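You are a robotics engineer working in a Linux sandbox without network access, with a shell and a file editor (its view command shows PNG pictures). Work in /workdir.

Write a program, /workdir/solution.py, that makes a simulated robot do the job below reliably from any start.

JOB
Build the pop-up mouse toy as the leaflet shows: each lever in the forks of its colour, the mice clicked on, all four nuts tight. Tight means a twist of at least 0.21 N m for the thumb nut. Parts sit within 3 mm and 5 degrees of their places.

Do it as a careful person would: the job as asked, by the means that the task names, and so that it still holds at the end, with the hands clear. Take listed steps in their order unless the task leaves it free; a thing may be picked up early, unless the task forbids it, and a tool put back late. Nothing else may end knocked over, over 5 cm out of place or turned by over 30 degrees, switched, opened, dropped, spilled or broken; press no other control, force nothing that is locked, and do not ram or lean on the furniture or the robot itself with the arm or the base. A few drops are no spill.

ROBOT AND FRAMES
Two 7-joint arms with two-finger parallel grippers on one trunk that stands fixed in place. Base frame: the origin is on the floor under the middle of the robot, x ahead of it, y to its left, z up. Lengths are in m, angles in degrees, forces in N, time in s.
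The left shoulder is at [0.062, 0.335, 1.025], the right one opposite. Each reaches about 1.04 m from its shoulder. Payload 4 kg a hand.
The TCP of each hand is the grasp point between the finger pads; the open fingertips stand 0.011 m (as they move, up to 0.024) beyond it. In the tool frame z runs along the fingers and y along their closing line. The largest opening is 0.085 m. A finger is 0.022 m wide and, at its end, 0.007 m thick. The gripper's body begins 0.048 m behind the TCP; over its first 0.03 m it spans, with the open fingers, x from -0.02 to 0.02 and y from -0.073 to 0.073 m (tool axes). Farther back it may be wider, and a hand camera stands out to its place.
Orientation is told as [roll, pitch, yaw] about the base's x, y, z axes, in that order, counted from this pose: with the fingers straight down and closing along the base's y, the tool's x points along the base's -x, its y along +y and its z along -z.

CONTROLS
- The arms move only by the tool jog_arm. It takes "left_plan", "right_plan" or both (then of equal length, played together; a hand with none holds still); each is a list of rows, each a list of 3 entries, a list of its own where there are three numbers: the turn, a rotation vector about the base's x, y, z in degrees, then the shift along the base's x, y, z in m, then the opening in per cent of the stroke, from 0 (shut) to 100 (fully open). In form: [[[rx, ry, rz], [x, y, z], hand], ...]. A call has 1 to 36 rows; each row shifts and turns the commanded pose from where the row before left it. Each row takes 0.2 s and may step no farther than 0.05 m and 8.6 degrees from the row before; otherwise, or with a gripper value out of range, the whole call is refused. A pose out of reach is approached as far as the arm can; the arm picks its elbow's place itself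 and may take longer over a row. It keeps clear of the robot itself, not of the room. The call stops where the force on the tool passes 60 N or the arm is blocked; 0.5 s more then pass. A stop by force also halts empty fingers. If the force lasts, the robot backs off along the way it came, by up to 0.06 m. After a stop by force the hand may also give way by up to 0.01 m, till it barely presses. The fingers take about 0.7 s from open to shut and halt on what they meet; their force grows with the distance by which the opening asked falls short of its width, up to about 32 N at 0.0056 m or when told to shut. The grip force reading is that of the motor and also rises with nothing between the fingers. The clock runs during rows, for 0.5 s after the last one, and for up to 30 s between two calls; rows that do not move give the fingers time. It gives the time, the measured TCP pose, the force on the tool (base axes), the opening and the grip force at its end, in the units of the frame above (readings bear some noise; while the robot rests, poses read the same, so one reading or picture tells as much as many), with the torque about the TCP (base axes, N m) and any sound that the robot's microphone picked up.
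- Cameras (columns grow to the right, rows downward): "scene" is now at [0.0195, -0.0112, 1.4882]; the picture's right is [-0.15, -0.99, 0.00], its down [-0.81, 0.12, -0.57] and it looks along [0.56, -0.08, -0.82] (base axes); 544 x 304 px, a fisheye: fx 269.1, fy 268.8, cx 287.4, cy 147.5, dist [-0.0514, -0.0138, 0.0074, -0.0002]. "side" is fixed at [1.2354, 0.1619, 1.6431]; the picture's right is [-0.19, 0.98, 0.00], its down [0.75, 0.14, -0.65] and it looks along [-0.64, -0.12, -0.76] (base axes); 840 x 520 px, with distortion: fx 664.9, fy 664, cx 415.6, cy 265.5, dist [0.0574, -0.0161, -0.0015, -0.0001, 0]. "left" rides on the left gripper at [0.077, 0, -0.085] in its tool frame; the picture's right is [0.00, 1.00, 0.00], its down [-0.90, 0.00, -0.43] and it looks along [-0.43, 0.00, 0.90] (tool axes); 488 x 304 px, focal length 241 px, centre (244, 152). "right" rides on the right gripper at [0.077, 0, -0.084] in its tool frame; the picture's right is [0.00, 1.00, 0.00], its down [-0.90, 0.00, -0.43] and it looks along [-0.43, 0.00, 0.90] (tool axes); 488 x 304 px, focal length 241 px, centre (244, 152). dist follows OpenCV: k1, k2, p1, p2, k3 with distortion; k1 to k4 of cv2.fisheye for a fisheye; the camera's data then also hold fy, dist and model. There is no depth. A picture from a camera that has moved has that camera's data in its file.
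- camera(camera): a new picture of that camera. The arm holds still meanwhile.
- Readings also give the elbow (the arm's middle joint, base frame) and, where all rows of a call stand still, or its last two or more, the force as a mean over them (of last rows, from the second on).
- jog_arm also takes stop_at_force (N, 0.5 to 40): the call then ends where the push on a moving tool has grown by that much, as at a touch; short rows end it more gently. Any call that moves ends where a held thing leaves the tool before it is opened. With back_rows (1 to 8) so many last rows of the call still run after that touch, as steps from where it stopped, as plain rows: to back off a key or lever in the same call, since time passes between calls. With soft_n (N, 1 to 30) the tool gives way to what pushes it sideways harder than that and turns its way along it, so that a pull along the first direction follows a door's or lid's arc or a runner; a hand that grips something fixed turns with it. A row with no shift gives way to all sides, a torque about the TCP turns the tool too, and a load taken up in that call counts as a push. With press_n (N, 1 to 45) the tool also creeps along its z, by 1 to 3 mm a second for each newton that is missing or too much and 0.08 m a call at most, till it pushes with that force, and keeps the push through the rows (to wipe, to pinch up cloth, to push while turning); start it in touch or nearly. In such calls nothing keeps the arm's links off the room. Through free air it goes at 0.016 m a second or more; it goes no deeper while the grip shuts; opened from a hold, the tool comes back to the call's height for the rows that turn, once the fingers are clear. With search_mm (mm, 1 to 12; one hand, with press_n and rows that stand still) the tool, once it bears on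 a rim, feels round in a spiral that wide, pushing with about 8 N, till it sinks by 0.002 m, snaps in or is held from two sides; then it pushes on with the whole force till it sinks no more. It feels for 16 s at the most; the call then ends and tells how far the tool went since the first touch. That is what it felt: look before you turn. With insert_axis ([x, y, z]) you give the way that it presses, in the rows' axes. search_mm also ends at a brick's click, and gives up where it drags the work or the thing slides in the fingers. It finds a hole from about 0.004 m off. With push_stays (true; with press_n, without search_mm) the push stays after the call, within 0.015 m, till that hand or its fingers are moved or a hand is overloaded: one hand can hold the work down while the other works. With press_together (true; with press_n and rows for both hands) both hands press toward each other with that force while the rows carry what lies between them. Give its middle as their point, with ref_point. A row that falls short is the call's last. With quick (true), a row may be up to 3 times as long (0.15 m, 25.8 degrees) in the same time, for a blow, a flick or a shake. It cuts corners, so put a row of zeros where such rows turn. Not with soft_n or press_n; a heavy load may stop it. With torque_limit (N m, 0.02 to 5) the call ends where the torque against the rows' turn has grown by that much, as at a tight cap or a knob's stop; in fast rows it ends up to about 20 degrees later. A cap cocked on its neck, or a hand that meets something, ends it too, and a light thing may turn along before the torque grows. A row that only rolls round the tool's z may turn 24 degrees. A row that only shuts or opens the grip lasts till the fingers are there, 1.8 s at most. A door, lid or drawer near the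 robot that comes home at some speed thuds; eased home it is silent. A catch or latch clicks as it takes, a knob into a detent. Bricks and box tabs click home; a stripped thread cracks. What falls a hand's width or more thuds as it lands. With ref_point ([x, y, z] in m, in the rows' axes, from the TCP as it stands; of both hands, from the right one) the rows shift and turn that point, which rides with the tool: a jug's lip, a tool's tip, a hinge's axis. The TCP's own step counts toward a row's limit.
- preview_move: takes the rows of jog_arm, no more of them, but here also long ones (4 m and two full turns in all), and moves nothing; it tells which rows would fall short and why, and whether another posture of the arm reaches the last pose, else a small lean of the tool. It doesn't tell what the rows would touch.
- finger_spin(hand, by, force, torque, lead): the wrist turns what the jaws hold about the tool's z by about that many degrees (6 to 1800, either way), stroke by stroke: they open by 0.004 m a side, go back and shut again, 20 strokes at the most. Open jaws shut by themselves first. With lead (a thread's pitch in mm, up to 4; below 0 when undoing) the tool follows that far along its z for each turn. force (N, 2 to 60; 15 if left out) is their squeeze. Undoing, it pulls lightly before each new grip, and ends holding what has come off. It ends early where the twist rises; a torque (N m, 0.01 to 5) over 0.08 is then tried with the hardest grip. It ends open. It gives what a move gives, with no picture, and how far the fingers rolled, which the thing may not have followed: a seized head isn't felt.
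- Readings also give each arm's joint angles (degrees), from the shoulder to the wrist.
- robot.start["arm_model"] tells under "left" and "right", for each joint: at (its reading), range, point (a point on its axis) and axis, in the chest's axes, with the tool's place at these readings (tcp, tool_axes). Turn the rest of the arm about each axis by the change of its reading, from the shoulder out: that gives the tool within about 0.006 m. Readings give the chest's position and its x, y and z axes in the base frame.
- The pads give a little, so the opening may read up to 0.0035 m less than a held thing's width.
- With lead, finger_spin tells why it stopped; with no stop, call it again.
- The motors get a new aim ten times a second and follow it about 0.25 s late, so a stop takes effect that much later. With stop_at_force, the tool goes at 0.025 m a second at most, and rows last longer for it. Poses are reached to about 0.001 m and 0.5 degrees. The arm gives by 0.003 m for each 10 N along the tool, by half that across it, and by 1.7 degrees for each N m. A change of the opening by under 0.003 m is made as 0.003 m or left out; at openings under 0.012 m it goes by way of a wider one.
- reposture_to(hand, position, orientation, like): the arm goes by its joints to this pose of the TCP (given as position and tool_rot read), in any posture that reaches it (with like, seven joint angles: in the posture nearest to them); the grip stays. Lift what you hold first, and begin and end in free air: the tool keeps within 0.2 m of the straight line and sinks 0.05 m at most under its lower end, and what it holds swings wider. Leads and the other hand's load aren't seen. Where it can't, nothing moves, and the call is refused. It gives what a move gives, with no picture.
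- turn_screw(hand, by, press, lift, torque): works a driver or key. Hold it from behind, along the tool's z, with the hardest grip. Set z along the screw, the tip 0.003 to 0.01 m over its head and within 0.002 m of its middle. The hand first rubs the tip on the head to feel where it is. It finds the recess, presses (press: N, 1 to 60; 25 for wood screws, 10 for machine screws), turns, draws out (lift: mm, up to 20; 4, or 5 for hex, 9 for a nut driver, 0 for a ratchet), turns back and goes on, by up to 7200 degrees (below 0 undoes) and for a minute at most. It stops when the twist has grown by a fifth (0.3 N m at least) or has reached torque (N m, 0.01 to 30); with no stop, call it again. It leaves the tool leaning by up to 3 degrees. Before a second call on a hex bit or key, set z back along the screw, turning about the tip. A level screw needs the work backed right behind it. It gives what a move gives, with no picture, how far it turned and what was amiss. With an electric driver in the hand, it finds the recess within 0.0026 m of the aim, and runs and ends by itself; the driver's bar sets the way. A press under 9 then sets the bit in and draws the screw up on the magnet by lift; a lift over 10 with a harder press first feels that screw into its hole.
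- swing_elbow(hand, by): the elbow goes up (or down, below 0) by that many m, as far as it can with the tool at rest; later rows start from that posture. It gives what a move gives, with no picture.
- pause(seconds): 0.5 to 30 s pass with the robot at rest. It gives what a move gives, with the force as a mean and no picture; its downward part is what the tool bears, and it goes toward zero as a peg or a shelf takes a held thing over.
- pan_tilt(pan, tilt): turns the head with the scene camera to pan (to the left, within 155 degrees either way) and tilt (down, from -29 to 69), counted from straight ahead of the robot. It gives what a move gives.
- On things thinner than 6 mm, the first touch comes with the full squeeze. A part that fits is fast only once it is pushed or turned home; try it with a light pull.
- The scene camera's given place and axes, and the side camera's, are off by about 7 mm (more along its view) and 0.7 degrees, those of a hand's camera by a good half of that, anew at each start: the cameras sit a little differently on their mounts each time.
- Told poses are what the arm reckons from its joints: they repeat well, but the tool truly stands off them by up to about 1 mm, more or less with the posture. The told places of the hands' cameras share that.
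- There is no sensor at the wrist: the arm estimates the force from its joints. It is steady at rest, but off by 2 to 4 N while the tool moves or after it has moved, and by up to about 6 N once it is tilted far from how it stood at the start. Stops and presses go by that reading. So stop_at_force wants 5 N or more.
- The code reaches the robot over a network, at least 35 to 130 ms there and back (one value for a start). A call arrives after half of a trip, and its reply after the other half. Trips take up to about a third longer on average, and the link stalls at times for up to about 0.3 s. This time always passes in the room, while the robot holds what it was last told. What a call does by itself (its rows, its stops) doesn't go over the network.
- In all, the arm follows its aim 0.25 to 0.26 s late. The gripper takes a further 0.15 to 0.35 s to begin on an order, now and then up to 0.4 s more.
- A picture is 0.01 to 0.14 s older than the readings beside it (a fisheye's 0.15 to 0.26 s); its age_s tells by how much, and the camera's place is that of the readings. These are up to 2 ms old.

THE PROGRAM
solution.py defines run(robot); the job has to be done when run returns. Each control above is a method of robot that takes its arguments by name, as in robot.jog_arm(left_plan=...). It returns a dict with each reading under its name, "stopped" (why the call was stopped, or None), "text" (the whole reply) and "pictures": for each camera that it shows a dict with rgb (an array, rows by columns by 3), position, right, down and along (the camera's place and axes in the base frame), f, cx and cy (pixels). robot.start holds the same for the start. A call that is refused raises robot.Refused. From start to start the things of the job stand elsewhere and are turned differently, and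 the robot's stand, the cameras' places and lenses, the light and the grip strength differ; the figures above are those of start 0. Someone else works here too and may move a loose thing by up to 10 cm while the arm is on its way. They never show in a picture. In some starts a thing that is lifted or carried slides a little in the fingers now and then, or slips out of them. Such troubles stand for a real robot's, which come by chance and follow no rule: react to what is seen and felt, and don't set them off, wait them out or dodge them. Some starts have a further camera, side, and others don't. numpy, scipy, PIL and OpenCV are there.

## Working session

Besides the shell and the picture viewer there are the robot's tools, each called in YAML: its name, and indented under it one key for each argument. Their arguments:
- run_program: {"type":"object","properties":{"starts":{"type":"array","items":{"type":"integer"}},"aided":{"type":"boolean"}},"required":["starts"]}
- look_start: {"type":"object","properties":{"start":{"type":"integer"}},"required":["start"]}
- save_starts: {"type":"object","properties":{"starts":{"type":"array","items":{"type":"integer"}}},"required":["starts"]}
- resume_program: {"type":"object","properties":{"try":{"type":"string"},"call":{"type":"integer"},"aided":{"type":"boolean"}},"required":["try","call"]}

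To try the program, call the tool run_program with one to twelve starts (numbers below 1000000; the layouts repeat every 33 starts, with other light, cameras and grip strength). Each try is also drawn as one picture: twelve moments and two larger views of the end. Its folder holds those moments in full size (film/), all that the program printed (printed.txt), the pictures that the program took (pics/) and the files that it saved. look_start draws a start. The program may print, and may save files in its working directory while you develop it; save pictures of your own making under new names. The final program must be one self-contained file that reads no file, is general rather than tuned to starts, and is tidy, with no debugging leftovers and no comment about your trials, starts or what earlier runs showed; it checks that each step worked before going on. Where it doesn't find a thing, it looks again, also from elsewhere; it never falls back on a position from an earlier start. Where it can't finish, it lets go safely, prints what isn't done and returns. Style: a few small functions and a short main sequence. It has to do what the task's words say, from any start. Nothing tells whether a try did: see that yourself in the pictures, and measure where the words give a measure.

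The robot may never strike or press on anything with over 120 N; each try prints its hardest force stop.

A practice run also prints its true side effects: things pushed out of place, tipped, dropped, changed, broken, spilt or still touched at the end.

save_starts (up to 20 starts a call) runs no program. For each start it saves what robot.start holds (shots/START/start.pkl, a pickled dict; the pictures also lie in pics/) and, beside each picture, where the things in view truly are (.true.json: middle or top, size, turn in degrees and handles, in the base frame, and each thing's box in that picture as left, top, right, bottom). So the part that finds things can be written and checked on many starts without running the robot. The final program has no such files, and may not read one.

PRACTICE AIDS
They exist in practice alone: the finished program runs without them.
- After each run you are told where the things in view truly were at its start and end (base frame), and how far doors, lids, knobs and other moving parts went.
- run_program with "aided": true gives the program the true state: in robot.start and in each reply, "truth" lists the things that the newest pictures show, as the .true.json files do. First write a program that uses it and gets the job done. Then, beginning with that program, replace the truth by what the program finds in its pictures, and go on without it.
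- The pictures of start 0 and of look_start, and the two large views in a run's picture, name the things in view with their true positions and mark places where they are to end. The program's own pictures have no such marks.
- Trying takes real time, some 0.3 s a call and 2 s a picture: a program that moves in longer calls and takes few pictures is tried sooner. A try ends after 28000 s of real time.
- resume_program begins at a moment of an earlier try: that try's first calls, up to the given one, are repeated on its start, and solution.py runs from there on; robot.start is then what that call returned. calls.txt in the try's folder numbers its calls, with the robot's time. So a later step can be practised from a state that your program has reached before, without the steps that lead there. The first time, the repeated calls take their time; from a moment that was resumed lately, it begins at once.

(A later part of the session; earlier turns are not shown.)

```bash
cd /workdir && cat src/e_arm.py src/f_bench.py
```

```text
# ---------------------------------------------------------------- the arms
class Mishap(Exception):
    """A step went wrong; a new try may mend it."""


class Arm:
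    UPPER, FORE, WRIST, REACH = 0.421, 0.3145, 0.3095, 0.726
    OVERHEAD = TABLE + 0.11  # nothing but the leaflet stands this high
    GIVE = 0.3 * MM  # sideways, for each newton

    def __init__(self, robot, side):
        self.robot, self.side, self.sign = robot, side, 1 if side == "left" else -1
        self.shoulder = np.array([0.061, 0.332 * self.sign, 1.025])
        self.home = hand((0.40, 0.56 * self.sign, 1.0), 180 + 25 * self.sign)
        self.reading = robot.start
        self.aim, self.opening = self.tool, 85
        self.fix, self.gains = None, None
        self.held, self.hold, self.origin, self.width = None, None, None, 0
        self.clicked = False

    @property
    def tool(self):
        roll, pitch, yaw = self.reading[f"{self.side}_tool_rot"]
        return pose(self.reading[f"{self.side}_position"], z=yaw, y=pitch, x=roll) @ pose(y=180)

    @property
    def gap(self):
        return self.reading[f"{self.side}_finger_gap"] / MM

    @property
    def flipped(self):
        """Whether the upper arm has passed over the vertical, which leaves the first joint little range."""
        return self.reading[f"{self.side}_joint angles"][1] < 0

    @property
    def force(self):
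        return np.array(self.reading[f"{self.side}_wrist_force"])

    def effort(self, T, lift=0.04):
        """How awkward each of these tool poses is; endless if it, or the pose so much higher, is out of reach."""
        x, z = T[..., :3, 0], T[..., :3, 2]
        wrist = T[..., :3, 3] - self.WRIST * z - self.shoulder
        span, raised = norm(wrist, axis=-1), norm(wrist + lift * UP, axis=-1)
        side = unit(np.cross(UP, wrist))
        bend = np.arccos(np.clip((span ** 2 + self.FORE ** 2 - self.UPPER ** 2) / (2 * span * self.FORE), -1, 1))[..., None]
        forearm = np.cos(bend) * unit(wrist) + np.sin(bend) * np.cross(side, unit(wrist))
        hinge = unit(np.cross(forearm, z))
        q5, q6 = angle(hinge, side), angle(forearm, z)
        q7, lean = angle(x, np.cross(z, hinge)), angle(z, -UP)
        twist = np.abs(wrap(heading(self.upright(T)) - heading(wrist)))
        easy = (span > 0.28) & (raised < self.REACH) & (q5 < 95) & (q6 > 12) & (q6 < 105) & (np.maximum(q7, twist) < 160)
        cost = (lean / 22) ** 2 + (q5 / 60) ** 2 + (q7 / 120) ** 4 + np.maximum(raised - 0.70, 0) / 0.015
        return np.where(easy, cost, np.inf)

    @staticmethod
    def upright(T):
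        """The tool's x once the tool is swung to point straight down."""
        x, z = T[..., :3, 0], T[..., :3, 2]
        return x + x[..., 2:] / (1.000001 - z[..., 2:]) * (z - UP)

    def split(self, T):
        """A pose as place, swing from the vertical and twist, the last counted without passing the wrist's stop."""
        swing = unit(np.cross(-UP, T[:3, 2])) * angle(-UP, T[:3, 2])
        bearing = heading(T[:3, 3] - self.WRIST * T[:3, 2] - self.shoulder)
        return np.r_[T[:3, 3], swing, bearing + wrap(heading(self.upright(T)) - bearing)]

    def between(self, A, B):
        a, b = self.split(A), self.split(B)
        count = int(max(norm(b[:3] - a[:3]) / 0.008, norm(b[3:] - a[3:]) / 1.3)) + 2
        return [turned(hand(v[:3], v[6] + 180), v[3:6], v[:3]) for v in np.linspace(a, b, count)[1:]]

    def lowest(self, T, opening=0):
        points = hand_solid(round(opening or self.opening or self.gap)).corners
        if self.held:
            points = np.vstack([points, moved(inv(self.hold), self.held.shape.corners)])
        return moved(T, points)[:, 2].min()

    def aloft(self, T):
        """The pose raised clear of the table's things."""
        return self.raised(T, max(self.OVERHEAD - self.lowest(T), 0))

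    def raised(self, T, by):
        """The pose so much higher, and drawn in if it is then out of reach."""
        T = shifted(T, UP * by)
        wrist = T[:3, 3] - self.WRIST * T[:3, 2] - self.shoulder
        excess = max(norm(wrist[:2]) - np.sqrt(self.REACH ** 2 - wrist[2] ** 2), 0)
        return shifted(T, -excess * unit(wrist * [1, 1, 0]))

    def call(self, control, **options):
        self.reading = getattr(self.robot, control)(**options)
        self.clicked |= "heard: snap" in self.reading["text"]
        if self.held:
            self.held.pose = self.tool @ inv(self.hold)
        return self.reading["stopped"]

    def follow(self, legs, step=0.047, rest=0, loaded=False, **options):
        """Runs along chains of poses; gives the reason if the arm stopped on the way."""
        rows, percent = [], round(self.opening / 0.85, 1)
        for leg in legs:
            for T, after in zip(leg, leg[1:] + [None]):
                if after is None or norm((after - self.aim)[:3, 3]) > step or norm(turn_between(self.aim, after)) > 8.2:
                    count = int(max(norm((T - self.aim)[:3, 3]) / step, norm(turn_between(self.aim, T)) / 8.2) - 1e-6) + 1
                    for left in range(count, 0, -1):
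                        turn, shift = (turn_between(self.aim, T) / left).round(1), ((T - self.aim)[:3, 3] / left).round(4)
                        self.aim = shifted(turned(self.aim, turn, self.aim[:3, 3]), shift)
                        rows.append([turn.tolist(), shift.tolist(), percent])
        rows += [[[0, 0, 0], [0, 0, 0], percent]] * rest
        stopped = None
        while rows and not stopped:
            stopped = self.call("jog_arm", **{f"{self.side}_plan": rows[:36]}, **options)
            rows = rows[36:]
        off, turn = (self.tool - self.aim)[:3, 3], turn_between(self.aim, self.tool)
        if stopped:
            self.aim = self.tool
        elif not loaded and not options:
            share = 0.4 if norm(off) < 0.004 and norm(turn) < 2.5 else 1
            self.aim = shifted(turned(self.aim, share * turn, self.aim[:3, 3]), share * off)
        return stopped

    def move(self, T, **options):
        return self.follow([self.between(self.aim, T)], **options)

    def travel(self, T):
        """Goes to a pose over the tops of the things."""
        start, end = self.aloft(self.aim), self.aloft(T)
        legs = [self.between(self.aim, start), [self.aloft(P) for P in self.between(start, end)], self.between(end, T)]
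        stopped = self.follow(legs, rest=1)
        if stopped or norm((self.tool - T)[:3, 3]) > 0.005 or norm(turn_between(self.tool, T)) > 3:
            raise Mishap(stopped or f"the {self.side} arm fell short")

    def rise(self, by):
        return self.move(self.raised(self.aim, by), step=0.02, rest=1)

    def over(self, T):
        return (self.tool - T)[2, 3]

    def press(self, T, force, depth):
        """Presses down in small steps, each set back on the plumb line through T, until a click, this force, or this depth under T."""
        idle = self.force
        for _ in range(40):
            load = self.force - idle
            if self.clicked or load[2] > force or self.over(T) < -depth:
                break
            drift = (self.tool - T)[:3, 3] - self.GIVE * load
            aim = turned(self.aim, 0.7 * turn_between(self.tool, T), self.aim[:3, 3])
            self.move(shifted(aim, np.r_[-0.8 * drift[:2], -2.2 * MM]), loaded=True)
        self.move(self.tool, step=0.008, rest=1, loaded=True)

    def set_opening(self, opening):
        self.opening = min(opening, 85)
        self.follow([], rest=3)

    def straighten(self):
        """Goes home by the joints, elbow up."""
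        self.move(self.aloft(self.aim))
        with suppress(self.robot.Refused):
            self.call("reposture_to", hand=self.side, position=self.home[:3, 3].tolist(), orientation=[0, 0, -155 * self.sign],
                      like=[-34 * self.sign, 20, 0, 90, 0, 70, 0])
        self.aim = self.tool
        with suppress(Mishap):
            self.park()

    def park(self):
        if norm((self.aim - self.home)[:3, 3]) > 0.01:
            self.travel(self.home)

    def picture(self):
        return self.robot.camera(camera=self.side)["pictures"][self.side]

    def view(self, picture, tool):
        return View(picture, camera_frame(picture) @ self.fix, self.gains, tool, round(self.gap))

    def look(self):
        return self.view(self.picture(), self.tool)

    def sweep(self, shift):
        """Views from above of this arm's half of the table."""
        self.opening, pictures, tools = 85, [], []
        for row, x in enumerate((0.74, 0.58, 0.42)):
            for y in (0.1, 0.3, 0.5)[::(-1) ** row]:
                self.travel(hand(shift + (x, y * self.sign, 0.97), 180, 25))
                pictures.append(self.picture())
                tools.append(self.tool)
        self.park()
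        if self.fix is None:
            self.fix, self.gains = calibrate(pictures, tools)
        return [self.view(picture, tool) for picture, tool in zip(pictures, tools)]


# ---------------------------------------------------------------- the bench: what is where, and how to get at it
BERTH = 1.5 * MM


class Bench:
    def __init__(self, robot):
        self.arms = [Arm(robot, "left"), Arm(robot, "right")]
        self.base, self.trays, self.leaflet = None, [], []
        self.loose, self.seated = [], {}
        self.clutter = None
        self.slide = np.zeros(3)  # how far the base has yet to be drawn
        self.berth = BERTH  # the least room for the fingers; it shrinks while no way is found
        self.shunned = []  # tool poses at which something went wrong
        self.mirages = []  # places at which a close look found nothing
        self.viewpoints = cycle([mm(0, 0, 0), mm(-60, 50, 0), mm(-30, -50, 0), mm(-80, 0, 20)])

    @property
    def things(self):
        return [*self.leaflet, *self.trays, *filter(None, [self.base]), *self.seated.values(), *self.loose]

    @property
    def guises(self):
        """What the base may look like by now."""
        return (TOY,) if LID in self.seated else (BASE, TOY)

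    def screens(self, thing, view):
        return screens([t for t in self.things if t is not thing], thing.shape, thing.pose, [view])

    def use(self, arm):
        for other in self.arms:
            if other is not arm:
                other.park()
        if arm.flipped:
            arm.straighten()

    def set_base(self, T):
        for thing in [*self.seated.values(), *(t for t in self.loose if t.fast)]:
            thing.pose = T @ inv(self.base.pose) @ thing.pose
        self.base = Thing(BASE, T)

    def survey(self):
        """Looks over the whole table and finds all that is not yet built in."""
        views, shift = [], next(self.viewpoints)
        for arm in self.arms:
            self.use(arm)
            views += arm.sweep(shift)
        top, before = Map(views, (0.34, -0.7), (1.02, 0.7), self.mirages), self.things
        self.loose = [t for t in self.loose if t.fast]

        def find(kind, count, known):
            return top.find(kind, count, known, [t.pose for t in before if t.kind is kind and t not in known])

        self.leaflet = find(LEAFLET, 1, []) or self.leaflet
        trays = find(RACK, 1, []) or self.trays[:1]
        self.trays = trays + (find(TRAY, 1, trays) or self.trays[1:])
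        fitted = [t for t in self.seated.values() if t.kind is not BOARD]
        bases = next(filter(None, (top.find(kind, 1, self.leaflet + fitted, [t.pose for t in before if t is self.base]) for kind in self.guises)), [])
        if not bases or [tray.kind for tray in self.trays] != [RACK, TRAY]:
            self.trays = []
            raise Mishap("the base or a tray is not to be seen")
        self.set_base(bases[0].pose)
        for kind in (BOARD, *LEVERS, NUT, SPACER, MOUSE):
            count = sum(seat.kind is kind for seat in SEATS) - sum(t.kind is kind for t in self.things)
            self.loose += find(kind, count, self.things) if count else []
        self.clutter = cKDTree(top.clutter(self.things))

    def floor(self, points):
        """The height of what lies under the points: the table, a tray, the base or the fitted board."""
        def over(slab):
            return (np.abs(moved(inv(slab.pose), points)[..., :2]) < slab.shape.hulls[0].max_bound[:2]).all(-1)

        heights = [5 * over(tray) for tray in self.trays] + [14 * over(self.base)]
        if LID in self.seated:
            heights.append(78 * over(self.seated[LID]) * (points[..., 2] > TABLE + 0.07))
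        return TABLE + np.max(heights, 0) * MM

    def obstacles(self, *without):
        return cKDTree(np.vstack([t.cloud for t in self.things if t not in without]))

    def clearance(self, T, opening, obstacles):
        """How far the hand at this pose stays from the table and the obstacles."""
        solid = hand_solid(round(opening))
        corners = moved(T, solid.corners)
        points = moved(inv(T), obstacles.data[obstacles.query_ball_point(moved(T, (0, 0, -0.07)), 0.15)])
        close = points[(np.abs(points[:, 1]) < 0.085) & (points[:, 2] < 0.035)]
        return min((corners[:, 2] - self.floor(corners)).min() + 2 * MM, solid.distance(close).min(initial=0.02))

    def risk(self, T, opening, obstacles):
        """The cost of the hand's nearness to things at this pose."""
        room = self.clearance(T, opening, obstacles)
        if room < self.berth:
            return np.inf
        shunned = sum(norm((T - S)[:3, 3]) < 0.015 and norm(turn_between(T, S)) < 25 for S in self.shunned)
        near_clutter = self.clutter.query(moved(T, hand_solid(opening).corners))[0].min() < 0.008
        return max(6 - room / MM, 0) ** 2 / 8 + 2 * shunned + 2 * near_clutter

    def site(self):
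        """Points over the ground that the toy needs, on its way and at its end."""
        ground = moved(self.base.pose, box(np.linspace(-105, 69, 19), np.linspace(-120, 120, 25), [0]))
        return cKDTree(np.vstack([ground + k * self.slide for k in (0, 0.5, 1)])[:, :2])

    def outside(self, points):
        """How far the points lie outside the ground that the trays span."""
        sides = ConvexHull(np.vstack([moved(t.pose, t.shape.corners)[:, :2] for t in self.trays])).equations
        return (points[..., :2] @ sides[:, :2].T + sides[:, 2]).max(-1)

    def stops(self, part, attitudes):
        """Free poses in which a part can be set down for a while."""
        spots = box(range(340, 1020, 4), range(-700, 700, 4), [0])
        points = self.obstacles(part).data
        busy = cKDTree(points[points[:, 2] > TABLE + 8 * MM, :2])
        room = np.min([busy.query(spots[:, :2], distance_upper_bound=0.05)[0].clip(0, 0.05), self.site().query(spots[:, :2])[0] - 0.02,
                       0.02 - self.outside(spots)], 0)
        free, poses = spots[room > 0.015], []
        for T in (part.kind.resting(turn @ A, np.zeros(3)) for A in attitudes for turn in circle(30)):
            cells = (free[:, None, :2] + moved(T, part.shape.cloud[::len(part.shape.cloud) // 40])[:, :2] - spots[0, :2]) / (4 * MM)
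            least = sample(room.reshape(170, 350).astype(np.float32), cells[..., ::-1]).min(1)
            merit = np.where(least > 0.012, least.clip(0, 0.035) - 0.05 * free[:, 0], -np.inf)
            for _ in range(12):
                if np.isfinite(merit.max(initial=-np.inf)):
                    spot = free[merit.argmax()]
                    merit[norm(free - spot, axis=1) < 0.05] = -np.inf
                    poses.append(shifted(T, spot + UP * self.floor(spot)))
        return poses

    def plan(self, part, goals=None, lean=60, direct=False):
        """The first move of the cheapest chain that takes a part to one of the goals, or else upright to any free spot."""
        kind, obstacles = part.kind, self.obstacles(part)
        starts, upright, lying = stances(part), [], []
        if tumbled(part):
            rolls = [a for a in (roll_of(part) - 45, roll_of(part) + 45) if abs(wrap(a)) < abs(roll_of(part)) - 20]
            upright = [shifted(T, UP * 7 * MM) for T in self.stops(part, [pose(x=a) for a in rolls])]
        elif not direct and kind is not BOARD:
            upright = self.stops(part, [pose()])
            lying = self.stops(part, [aim for aim, _ in starts]) if part.tilt > 45 and kind not in LEVERS else []
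        stops, ends = (upright + lying, goals) if goals else (lying, upright)
        nodes = np.array([aim for aim, _ in starts] + stops + ends)
        first, last = len(starts), len(starts) + len(stops)
        tools, rough = nodes[:, None] @ kind.tools, np.array([hold.rough for hold in kind.holds])
        cost = np.array([arm.effort(tools) for arm in self.arms]) + rough
        cost[:, angle(tools[..., :3, 2], -UP) > np.where(np.arange(len(nodes)) < last, 56, lean)[:, None]] = np.inf
        cost[:, last:, rough > 0] += np.inf if goals else 0
        cost[:, :first] += [norm((tools[:first] - arm.aim)[..., :3, :], axis=(-1, -2)) / 3 for arm in self.arms]
        cost[:, :first] += np.array([norm(turn_between(aim, part.pose)) / 20 * (kind in LEVERS) for aim, _ in starts])[:, None]
        checked = set()
        while True:
            chain = cheapest_chain(cost, first, last)
            if not chain and direct:
                raise Mishap(f"no way to grip the {kind.name}")
            if not chain:
                return self.shove(part, obstacles)
            fresh = {(node, hold) for _, start, end, hold in chain for node in (start, end)} - checked
            if not fresh:
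                arm, start, end, hold = chain[0]
                return Move(self.arms[arm], kind.holds[hold].width, tools[start, hold], starts[start][1], nodes[end], tools[end, hold], end >= last)
            for node, hold in fresh:
                cost[:, node, hold] += self.risk(tools[node, hold], kind.holds[hold].width + 6, obstacles)
            checked |= fresh

    def in_the_open(self, part, obstacles):
        """Whether some hand has room to grip a part."""
        tools = stances(part)[0][0] @ part.kind.tools
        easy = (np.min([arm.effort(tools) for arm in self.arms], 0) < 8) & (angle(tools[:, :3, 2], -UP) < 50)
        return any(self.risk(tools[k], part.kind.holds[k].width + 6, obstacles) < 1 for k in np.flatnonzero(easy))

    def shove(self, part, obstacles):
        """A push with the shut fingers that takes a hemmed-in part into the open."""
        def room(shift):
            return walls.query((cloud + shift)[:, :2])[0].min()

        def trouble(push):
            cramped = sum(max(0.005 - room(k * push), 0) for k in (0.25, 0.5, 0.75)) + max(0.016 - room(push), 0)
            return norm(push) / 6 + cramped + max(self.outside(part.middle + push), 0) / 6

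        cloud = part.cloud
        bottom, top = cloud[:, 2].min(), cloud[:, 2].max()
        walls = cKDTree(obstacles.data[obstacles.data[:, 2] > bottom + 4 * MM, :2])
        pushes = [moved(turn, mm(length, 0, 0)) for turn in circle(15) for length in (12, 18, 26, 36, 50, 65, 85)]
        for push in sorted(pushes, key=trouble):
            way, target = unit(push), shifted(part.pose, push)
            if min(room(k * push) for k in np.linspace(0.3, 1, 8)) < min(room(0), 2 * MM) or not self.in_the_open(Thing(part.kind, target), obstacles):
                continue
            behind = part.middle - way * (((part.middle - cloud) @ way).max() + 0.011)
            for z, lean, side, arm in product(np.arange(bottom + 3 * MM, top - 5 * MM, 2 * MM), (0, 15, -15, 30, -30), (90, -90), self.arms):
                path = [hand(np.r_[behind[:2], z] + k * (push + 0.004 * way), heading(way) + side, lean) @ pose(mm(0, 0, -fingertip(0)))
                        for k in np.linspace(0, 1, 5)]
                if arm.effort(np.array(path), 0.05).max() < 5 and all(self.risk(T, 0, obstacles) < 2 for T in path):
                    return Move(arm, 0, path[0], part.pose, target, path[-1], False)
        self.berth -= 0.8 * MM
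        raise Mishap(f"no way to move the {part.kind.name}")


Move = namedtuple("Move", "arm width pick held target put final")


def cheapest_chain(cost, first, last, toll=5.0):
    """Moves (arm, from, to, hold) from a node before first to one from last on; cost is by arm, node and hold."""
    togo = np.where(np.arange(cost.shape[1]) < last, np.inf, 0)
    for _ in range(4):
        put = cost + togo[:, None]
        pick = cost + put.min(1)[:, None]
        togo[first:last] = pick[:, first:last].min((0, 2)) + toll
    chain, node = [], pick[:, :first].min((0, 2)).argmin()
    while node < last and np.isfinite(pick[:, node].min()):
        arm, hold = np.unravel_index(pick[:, node].argmin(), pick[:, node].shape)
        chain.append((arm, node, put[arm, :, hold].argmin(), hold))
        node = chain[-1][2]
    return chain


def roll_of(part):
    return np.degrees(np.arctan2(part.pose[2, 1], part.pose[2, 2]))


def tumbled(part):
    """Whether it is a lever on its side or back, which has to be tipped over its edge."""
    return part.kind in LEVERS and abs(roll_of(part)) > 70


def stances(part):
    """Pairs of poses: one to aim a grip at, and the one that the part has once the fingers have shut."""
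    T, kind = part.pose, part.kind
    if kind in LEVERS:
        roll = (roll_of(part) + 45) % 90 - 45 if tumbled(part) else roll_of(part)
        return [(P, P) for P in (T @ pose(x=-np.clip(roll, -most, most)) for most in ((0, 10, 20, 30) if abs(roll) > 3 else (3,)))]
    if kind is MOUSE and part.tilt > 30:
        waist = pose(moved(T, mm(0, 0, 5.5)), z=heading(T[:3, 2]), y=part.tilt)  # set down 25 degrees short of upright, it rights itself
        return [(waist @ pose(y=-25) @ pose(mm(0, 0, -10)), waist @ pose(mm(0, 0, -5.5)))]
    if kind in (SPACER, NUT) and part.tilt > 45:
        ends = [pose(T[:3, 3], z=heading(end), y=angle(end, UP)) for end in (T[:3, 2], -T[:3, 2])]
        return [(P @ pose(mm(0, 0, 9), y=-5) @ pose(mm(0, 0, -9)), P) for P in ends]
    return [(T, T)]
```

```bash
cd /workdir && cat src/g_job.py
```

```text
# ---------------------------------------------------------------- looking closely
def levelled(T):
    return pose(T[:3, 3], z=heading(T[:3, 0]))


def see_base(bench, view):
    """Finds the base anew in a close view."""
    guess = levelled(bench.base.pose)
    guess[2, 3] = TABLE
    guesses = [turned(guess, UP * turn, view.tool[:3, 3]) for turn in (0, -2.5, 2.5)]
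    for kind in bench.guises:
        others = [t for t in bench.screens(bench.base, view) if kind is BASE or t.kind is not BOARD]
        seen = settle(kind, guesses, [view], others, play=2, lift=0.4)
        if seen.score > SURE:
            return bench.set_base(seen.pose)
    raise Mishap("the base has moved")


def see_stud(bench, arm, seat, view):
    """Places the base by the tip of one stud, since the board has play on them."""
    guess = bench.base.pose @ pose(seat.pose[:3, 3] * [1, 1, 0])
    seen = fit(STUD_TIP, guess, [view], (0.7, 0.7, 0.02, 0.02, 0.02, 0.02), [arm.held], (2, 1.5, 1.2))
    bench.set_base(shifted(bench.base.pose, (seen - guess)[:3, 3]))


def see_loose(bench, part, view):
    """A part as a close view shows it, set flat on its floor if it is near that."""
    kind, others = part.kind, bench.screens(part, view)
    floor, bottom = bench.floor(part.middle), part.cloud[:, 2].min()
    ground = np.r_[part.middle[:2], floor if bottom < floor + 7 * MM else bottom]
    guesses = [[part.pose]] + [[kind.resting(T, ground) for T in turns] for turns in (STANDING, ON_FLANK, ON_NOSE) if kind is MOUSE]
    seen = max((settle(kind, poses, [view], others, lift=1) for poses in guesses), key=lambda thing: thing.score - thing.tilt / 1800)
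    level = seen.tilt < 9 and kind not in LEVERS
    flat = kind.resting(levelled(seen.pose) if level else seen.pose, np.r_[seen.middle[:2], bench.floor(seen.middle)])
    drop, sight = (moved(flat, kind.shape.middle) - seen.middle)[2], seen.middle - view.eye
    if abs(drop) > 5 * MM:
        return seen
    flat = fit(kind.shape, shifted(flat, sight * [1, 1, 0] * drop / sight[2]), [view], (3, 3, 0.1, 0.3, 0.3, 5), others, (2, 1.5, 1.2))
    return Thing(kind, flat, seen.score)


def see_fitted(bench, part, seat, view):
    """A part on its seat: quite home, unless a higher or crooked pose fits the view clearly better."""
    see_base(bench, view)
    kind, home, others = part.kind, nearest(seat_poses(bench, seat), part.pose), bench.screens(part, view)
    snug = settle(kind, [home], [view], others, play=0.8, lift=0.05, tilt=1.5 if kind is MOUSE else 0.3)
    guesses = [shifted(home, UP * k * seat.entry) for k in (0, 0.5, 1)]
    proud = settle(kind, guesses, [view], others, play=1.2, lift=1.5, tilt=4 if kind in LEVERS else 1)
    return snug if snug.score > proud.score - 0.05 else proud


def see_part(bench, part, view):
    seat = seat_of(bench, part)
    seen = see_fitted(bench, part, seat, view) if seat else see_loose(bench, part, view)
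    if seen.score < SURE:
        part.fast = False
        bench.mirages += [] if seat else [part.middle]
        raise Mishap(f"the {part.kind.name} is not where it was")
    part.pose = seen.pose


def see_around(bench, part, view):
    """Places what lies beside a part by the same view, since the grip depends on the gaps between them."""
    for thing in bench.trays + bench.loose:
        if thing is not part and thing.distance(part.cloud).min() < 0.025 and not seat_of(bench, thing):
            seen = settle(thing.kind, [thing.pose], [view], bench.screens(thing, view), lift=1)
            if seen.score > 0.62:
                thing.pose = seen.pose


def see_held(arm, view):
    """Measures how the part sits in the fingers: as it was gripped, unless another pose fits the view clearly better."""
    def seen(T, pitch):
        T = fit(part.shape, T, [view], (1, 0.5, 1, pitch / 2, pitch, 4 if part.kind is MOUSE else 0.7), about=about, axes=tool[:3, :3])
        return Thing(part.kind, T, likeness(part.shape, T, [view])[0])

    part, tool = arm.held, arm.tool
    about = moved(tool, mm(0, 0, 18))
    spins = (0, -10, 10, -20, 20, -30, 30) if part.kind is MOUSE else (0,)
    starts = [shifted(turned(part.pose @ pose(z=spin), tool[:3, 1] * pitch, about), -UP * sag * MM)
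              for sag, pitch, spin in product((0, 3, 6), (0, -6, 6), spins)]
    kept, slid = seen(part.pose, 0.4), max((seen(T, 1.5) for T in starts), key=lambda thing: thing.score)
    doubt = 0.03 + 3 * norm(slid.middle - kept.middle)
    held = kept if kept.score > slid.score - doubt else slid
    if held.score < 0.8 * SURE:
        raise Mishap(f"the {part.kind.name} sits askew in the fingers")
    part.pose, arm.hold = held.pose, inv(held.pose) @ tool


def see_mounted(bench, part, seat, view):
    """Measures how a part lies in the play of its seat."""
    local = inv(bench.base.pose) @ part.pose
    guess = bench.base.pose @ pose(np.r_[local[:2, 3], seat.pose[2, 3]], z=heading(local[:3, 0]))
    part.pose = fit(part.shape, guess, [view], (1, 1, 0.02, 0.02, 0.02, 2), bench.screens(part, view), (2, 1.5, 1.2), axes=guess[:3, :3])


# ---------------------------------------------------------------- taking and setting down
def perch(bench, arm, T):
    """A pose over T from which the open hand can look without touching anything."""
    obstacles = bench.obstacles()
    for height in np.arange(0.05, 0.15, 0.01):
        P = arm.raised(T, height)
        if bench.clearance(P, 85, obstacles) > 0.012 - 1e-6 or height > 0.135:
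            return P


def elbow_room(bench, part, T, width):
    """The opening with which the fingers pass a part and keep off its neighbours."""
    obstacles = bench.obstacles(part)
    room = min(bench.clearance(T, width + 6, obstacles), 3 * MM) - 0.3 * MM
    openings = range(width + 6, width + (7 if part is bench.base else 15), 2)
    return max(opening for opening in openings if bench.clearance(T, opening, obstacles) > room)


def approach(bench, part, *wishes):
    """Looks at a part from over the place of the grip, until the planned move holds good."""
    move = bench.plan(part, *wishes)
    for looks in range(4):
        arm, aimed = move.arm, move.pick
        bench.use(arm)
        arm.opening = 85
        bench.shunned.append(aimed)
        arm.travel(perch(bench, arm, aimed))
        bench.shunned.pop()
        if looks < 3:
            view = arm.look()
            see_part(bench, part, view)
            see_around(bench, part, view)
            move = bench.plan(part, *wishes)
        if move.arm is arm and norm((move.pick - aimed)[:3, 3]) < 0.025 and norm(turn_between(aimed, move.pick)) < 35:
            return move


def descend(bench, arm, part, T, opening):
    """Brings the fingers down beside a part."""
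    bench.shunned.append(T)
    arm.opening = opening
    arm.move(arm.raised(T, max((arm.aim - T)[2, 3], 0.03)), rest=3)
    arm.move(shifted(T, UP * 0.025), step=0.02)
    if arm.move(T, step=0.004, stop_at_force=7):
        if arm.over(T) > 3 * MM:
            raise Mishap(f"the fingers met something beside the {part.kind.name}")
        arm.rise(1.5 * MM)


def grip(bench, arm, part, T, width):
    arm.width = width
    descend(bench, arm, part, T, elbow_room(bench, part, T, width))
    arm.set_opening(0)
    if not -5 < arm.gap - width < 3.5:
        raise Mishap(f"the fingers missed the {part.kind.name}")
    bench.shunned.pop()


def nudge(bench, arm, part, move):
    descend(bench, arm, part, move.pick, 0)
    arm.move(move.put, step=0.003, stop_at_force=7)
    arm.move(shifted(arm.aim, 3 * MM * unit((move.pick - move.put)[:3, 3])))
    arm.rise(0.035)
    part.pose = move.target


def carry(arm, T):
    arm.travel(T)
    if arm.gap < arm.width - 6:
        raise Mishap(f"the {arm.held.kind.name} slipped out")


def let_go(bench, arm):
    part, arm.held = arm.held, None
    arm.set_opening(elbow_room(bench, part, arm.tool, arm.width))
    back = arm.aim @ pose(mm(0, 0, -12))
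    arm.follow([[back], [arm.raised(back, 0.023)]], step=0.012, rest=1)


def set_down(bench, arm, target, T):
    """Sets the held part on a free spot, with the tool near T."""
    part = arm.held
    T = shifted(T, UP * (bench.floor(target[:3, 3]) + 0.3 * MM - arm.lowest(T, arm.width + 4)))
    carry(arm, arm.raised(T, 0.03))
    if arm.move(T, step=0.003, stop_at_force=6):
        arm.rise(1 * MM)
    let_go(bench, arm)
    if angle(target[:3, 2], UP) < 20:
        part.pose = target


def fetch(bench, part, *wishes):
    """Takes a part with a hold that suits a goal; first frees it, or changes the hold on the table, if need be."""
    for _ in range(7):
        move = approach(bench, part, *wishes)
        arm = move.arm
        if not move.width:
            nudge(bench, arm, part, move)
            continue
        grip(bench, arm, part, move.pick, move.width)
        arm.held, arm.hold, arm.origin, arm.clicked = part, inv(move.held) @ move.pick, move.pick, False
        if move.final:
            return move
        set_down(bench, arm, move.target, move.put)
    raise Mishap(f"the {part.kind.name} does not come right")


def put_aside(bench, part):
    move = fetch(bench, part)
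    set_down(bench, move.arm, move.target, move.put)
    if part.tilt > 20:
        raise Mishap(f"the {part.kind.name} has been tipped over and is to be found anew")


# ---------------------------------------------------------------- the steps of the leaflet
TORQUE = 0.3  # N m, for the nuts
FEELERS = [moved(turn, mm(r, 0, 0)) for r, step in ((0, 360), (1.1, 60), (2.1, 30), (3.1, 30)) for turn in circle(step)]


def nearest(poses, T):
    return min(poses, key=lambda P: norm(P - T))


def seat_poses(bench, seat):
    place = bench.seated[seat.on].pose @ inv(seat.on.pose) if seat.on in bench.seated else bench.base.pose
    return [place @ seat.pose @ turn for turn in seat.turns]


def misfit(bench, part, seat):
    """How far a part is from its seat: across and up (m), and turned (degrees)."""
    off = inv(nearest(seat_poses(bench, seat), part.pose)) @ part.pose
    lean = angle(off[:3, 2], UP)
    return norm(off[:2, 3]), off[2, 3], min(lean, 180 - lean) if seat.kind in (SPACER, NUT) else norm(turn_between(np.eye(4), off))


def seat_of(bench, part):
    """The free seat on which a part is already, if not yet home."""
    for seat in SEATS:
        if seat.kind is part.kind and seat not in bench.seated and part.tilt < 25:
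            across, up, _ = misfit(bench, part, seat)
            if across < (0.015 if part.fast else 0.006) and -0.007 < up < seat.entry + 0.004:
                return seat


def make_room(bench):
    """Clears the toy's ground, and draws the base near enough for the hands to stand upright over its studs."""
    def reached(shift):
        def easy(seat, arms):
            tools = np.array([shifted(T, shift + UP * seat.entry) for T in seat_poses(bench, seat)])[:, None] @ seat.kind.tools
            tools = tools[angle(tools[..., :3, 2], -UP) < 3]
            return min(arm.effort(tools, 0.035).min() for arm in arms) < 1.8
        return bench.seated or all(easy(seat, bench.arms) for seat in STEPS[4]) and easy(LID, bench.arms[1:])

    shifts = [mm(-x, 0, 0) for x in (0, *range(10, 190, 5))]
    bench.slide = next((shift for shift in shifts if reached(shift + mm(8, 0, 0) * shift.any())), shifts[-1])
    for part in sorted(bench.loose, key=lambda part: -part.middle[2]):
        near = bench.site().query(part.cloud[:, :2])[0].min() < (0.004 if part.kind in LEVERS else 0.018)
        behind = moved(inv(bench.base.pose), part.middle)[0] > 0.07 and bench.slide[0] < -0.02
        if near and not behind and part.kind is not BOARD and not seat_of(bench, part):
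            put_aside(bench, part)
    if bench.slide.any():
        draw_base(bench)


def draw_base(bench):
    move = bench.plan(bench.base, [shifted(bench.base.pose, bench.slide)], direct=True)
    arm, hold = move.arm, inv(bench.base.pose) @ move.pick
    bench.use(arm)
    arm.opening = 85
    arm.travel(arm.aloft(move.pick))
    see_base(bench, arm.look())
    grip(bench, arm, bench.base, bench.base.pose @ hold, move.width)
    arm.move(shifted(arm.aim, bench.slide), step=0.008, rest=1, loaded=True)
    arm.move(arm.tool, rest=1, loaded=True)
    bench.set_base(levelled(arm.tool @ inv(hold)))
    arm.set_opening(move.width + 6)
    arm.move(arm.aloft(arm.aim), step=0.02)
    arm.set_opening(85)
    see_base(bench, arm.look())
    bench.slide = np.zeros(3)


def line_up(bench, arm, seat, target):
    """Brings the held part over its seat by sight; gives the tool's pose for the seated part."""
    carry(arm, arm.aloft(shifted(target @ arm.hold, UP * seat.hover)))
    for _ in range(3):
        view = arm.look()
        see_held(arm, view)
        see_base(bench, view)
        if seat.on:
            see_mounted(bench, bench.seated[seat.on], seat.on, view)
        if seat.kind is NUT:
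            see_stud(bench, arm, seat, view)
        T = nearest(seat_poses(bench, seat), target) @ arm.hold
        hover = shifted(T, UP * seat.hover)
        if norm((hover - arm.tool)[:3, 3]) < 0.012:
            break
        if arm.move(hover, step=0.02, rest=1):
            raise Mishap(f"the {seat.name} was lost over its seat")
    return T


def lower(arm, seat, T):
    """Lowers the held part into its seat; where it catches at the mouth, feels round for the way in."""
    heights = [seat.entry] * 2
    for offset in FEELERS:
        arm.move(shifted(T, offset + UP * (seat.entry + 0.004)), step=0.01, rest=1)
        arm.move(shifted(T, offset + UP * max(seat.entry - 0.02, -2 * MM)), step=0.0015, stop_at_force=6)
        if arm.gap < arm.width - 6:
            raise Mishap(f"the {seat.name} slipped out")
        if arm.over(T) < seat.bite + min(sorted(heights)[-2] - seat.entry, 2.5 * MM):  # the part may hang lower than it seemed
            return shifted(T, offset)
        heights.append(arm.over(T))
    raise Mishap(f"the {seat.name} does not go in")


def slide_home(bench, arm, seat, T):
    """Slides a part down its seat; where it sticks, a little aside and harder."""
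    for force, offset, turn in zip(range(7, 22), FEELERS, cycle((0, 0.3, -0.3, 0))):
        if arm.over(T) > 2 * MM:
            aside = shifted(turned(T, UP * turn, T[:3, 3]), 0.7 * offset)
            arm.move(shifted(aside, UP * (arm.over(T) + MM)))
            arm.move(shifted(aside, -UP * MM), step=0.003, stop_at_force=force)
    arm.move(arm.tool, loaded=True)
    let_go(bench, arm)


def click_home(bench, arm, seat, T):
    """Pushes a mouse on until it clicks; what the grip cannot push, the shut fingertips do."""
    part = arm.held
    arm.move(shifted(T, UP * arm.over(T)), step=0.002, rest=1)
    if not part.fast:
        arm.press(T, 35, 3 * MM)
    nose = moved(T @ inv(arm.hold), mm(0, 0, 27.5))
    let_go(bench, arm)
    if not part.fast and not arm.clicked:
        T = shifted(T, nose - moved(T, mm(0, 0, fingertip(0))))
        arm.set_opening(0)
        arm.move(shifted(T, UP * 0.012), step=0.01, rest=1)
        arm.press(T, 47, 4 * MM)
        part.fast = abs(arm.over(T)) < 2.5 * MM
        arm.rise(3 * MM)
        arm.set_opening(30)
        arm.rise(0.01)
    part.fast |= arm.clicked


def screw_home(bench, arm, seat, T):
    """Spins a nut down until it is tight. The strokes may drag the base a little."""
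    def spin(by, **limit):
        stopped = arm.call("finger_spin", hand=arm.side, by=by, lead=1.25 * np.sign(by), **limit)
        arm.aim = arm.tool
        return stopped or ""

    part, start = arm.held, arm.tool
    if part.fast:
        spin(-540)
    for _ in range(6):
        stopped = spin(1800, torque=TORQUE)
        if stopped:
            break
        if arm.over(T) < 2 * MM:
            arm.rise(2 * MM - arm.over(T))
    part.fast, arm.held = "torque" in stopped, None
    bench.set_base(shifted(bench.base.pose, (arm.tool - start)[:3, 3] * [1, 1, 0]))
    arm.set_opening(arm.width + 12)
    arm.rise(0.035)


def inspect(bench, arm, part, seat):
    """Looks at a part that was just fitted; tells whether it sits as it should."""
    part.pose = nearest(seat_poses(bench, seat), part.pose)
    arm.opening = 85
    arm.move(perch(bench, arm, shifted(arm.aim, -UP * 0.035)), rest=3)
    see_part(bench, part, arm.look())
    across, up, turn = misfit(bench, part, seat)
    return max(across, up) < 3 * MM and turn < 3.5 and (part.fast or part.kind not in (MOUSE, NUT))


def build(bench, seat, finish):
    """Brings a part of the right kind to a seat and fits it there."""
    parts = [part for part in bench.loose if part.kind is seat.kind]
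    if not parts:
        raise Mishap(f"no {seat.kind.name} is to be seen")
    part = min(parts, key=lambda part: norm(part.middle - moved(bench.base.pose, seat.pose[:3, 3])))
    if tumbled(part) or part.kind is MOUSE and part.tilt > 30:
        put_aside(bench, part)
    for _ in range(3):
        goals = seat_poses(bench, seat)
        mending = part.kind in (MOUSE, SPACER, NUT) and seat_of(bench, part) is seat
        if mending:
            part.pose = shifted(levelled(part.pose), UP * max(-misfit(bench, part, seat)[1], 0))
        move = fetch(bench, part, [nearest(goals, part.pose)] if mending else goals, seat.lean, mending)
        arm, T = move.arm, move.put
        if not mending:
            T = lower(arm, seat, line_up(bench, arm, seat, move.target))
        arm.origin = None
        finish(bench, arm, seat, T)
        if inspect(bench, arm, part, seat):
            bench.loose.remove(part)
            bench.seated[seat], bench.berth = part, BERTH
            return
    raise Mishap(f"the {seat.name} does not sit right")


def assemble(bench):
    make_room(bench)
    for step, finish in zip(STEPS, (slide_home, click_home, slide_home, slide_home, screw_home)):
        for seat in step:
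            if seat not in bench.seated:
                build(bench, seat, finish)


def clear_hands(bench):
    """Puts back what a hand still carries, and takes both hands home."""
    for arm in sorted(bench.arms, key=lambda arm: -norm(arm.aim - arm.home)):
        origin, arm.origin = arm.origin, None
        if arm.held and origin is not None and arm.gap > arm.width - 6:
            with suppress(Mishap):
                set_down(bench, arm, origin @ inv(arm.hold), origin)
        arm.held = None
        arm.set_opening(max(arm.opening, arm.gap + 6))
        arm.straighten()


def run(robot):
    bench, setbacks = Bench(robot), Counter()
    while len(bench.seated) < len(SEATS) and setbacks[len(bench.seated)] < 8:
        try:
            clear_hands(bench)
            bench.survey()
            assemble(bench)
        except (Mishap, robot.Refused, ValueError) as trouble:
            setbacks[len(bench.seated)] += 1
            print(f"Looking over the table again: {trouble}.")
    clear_hands(bench)
    undone = [seat.name for seat in SEATS if seat not in bench.seated]
    print("Not fitted: " + ", ".join(undone) if undone else "The toy is built.")
```

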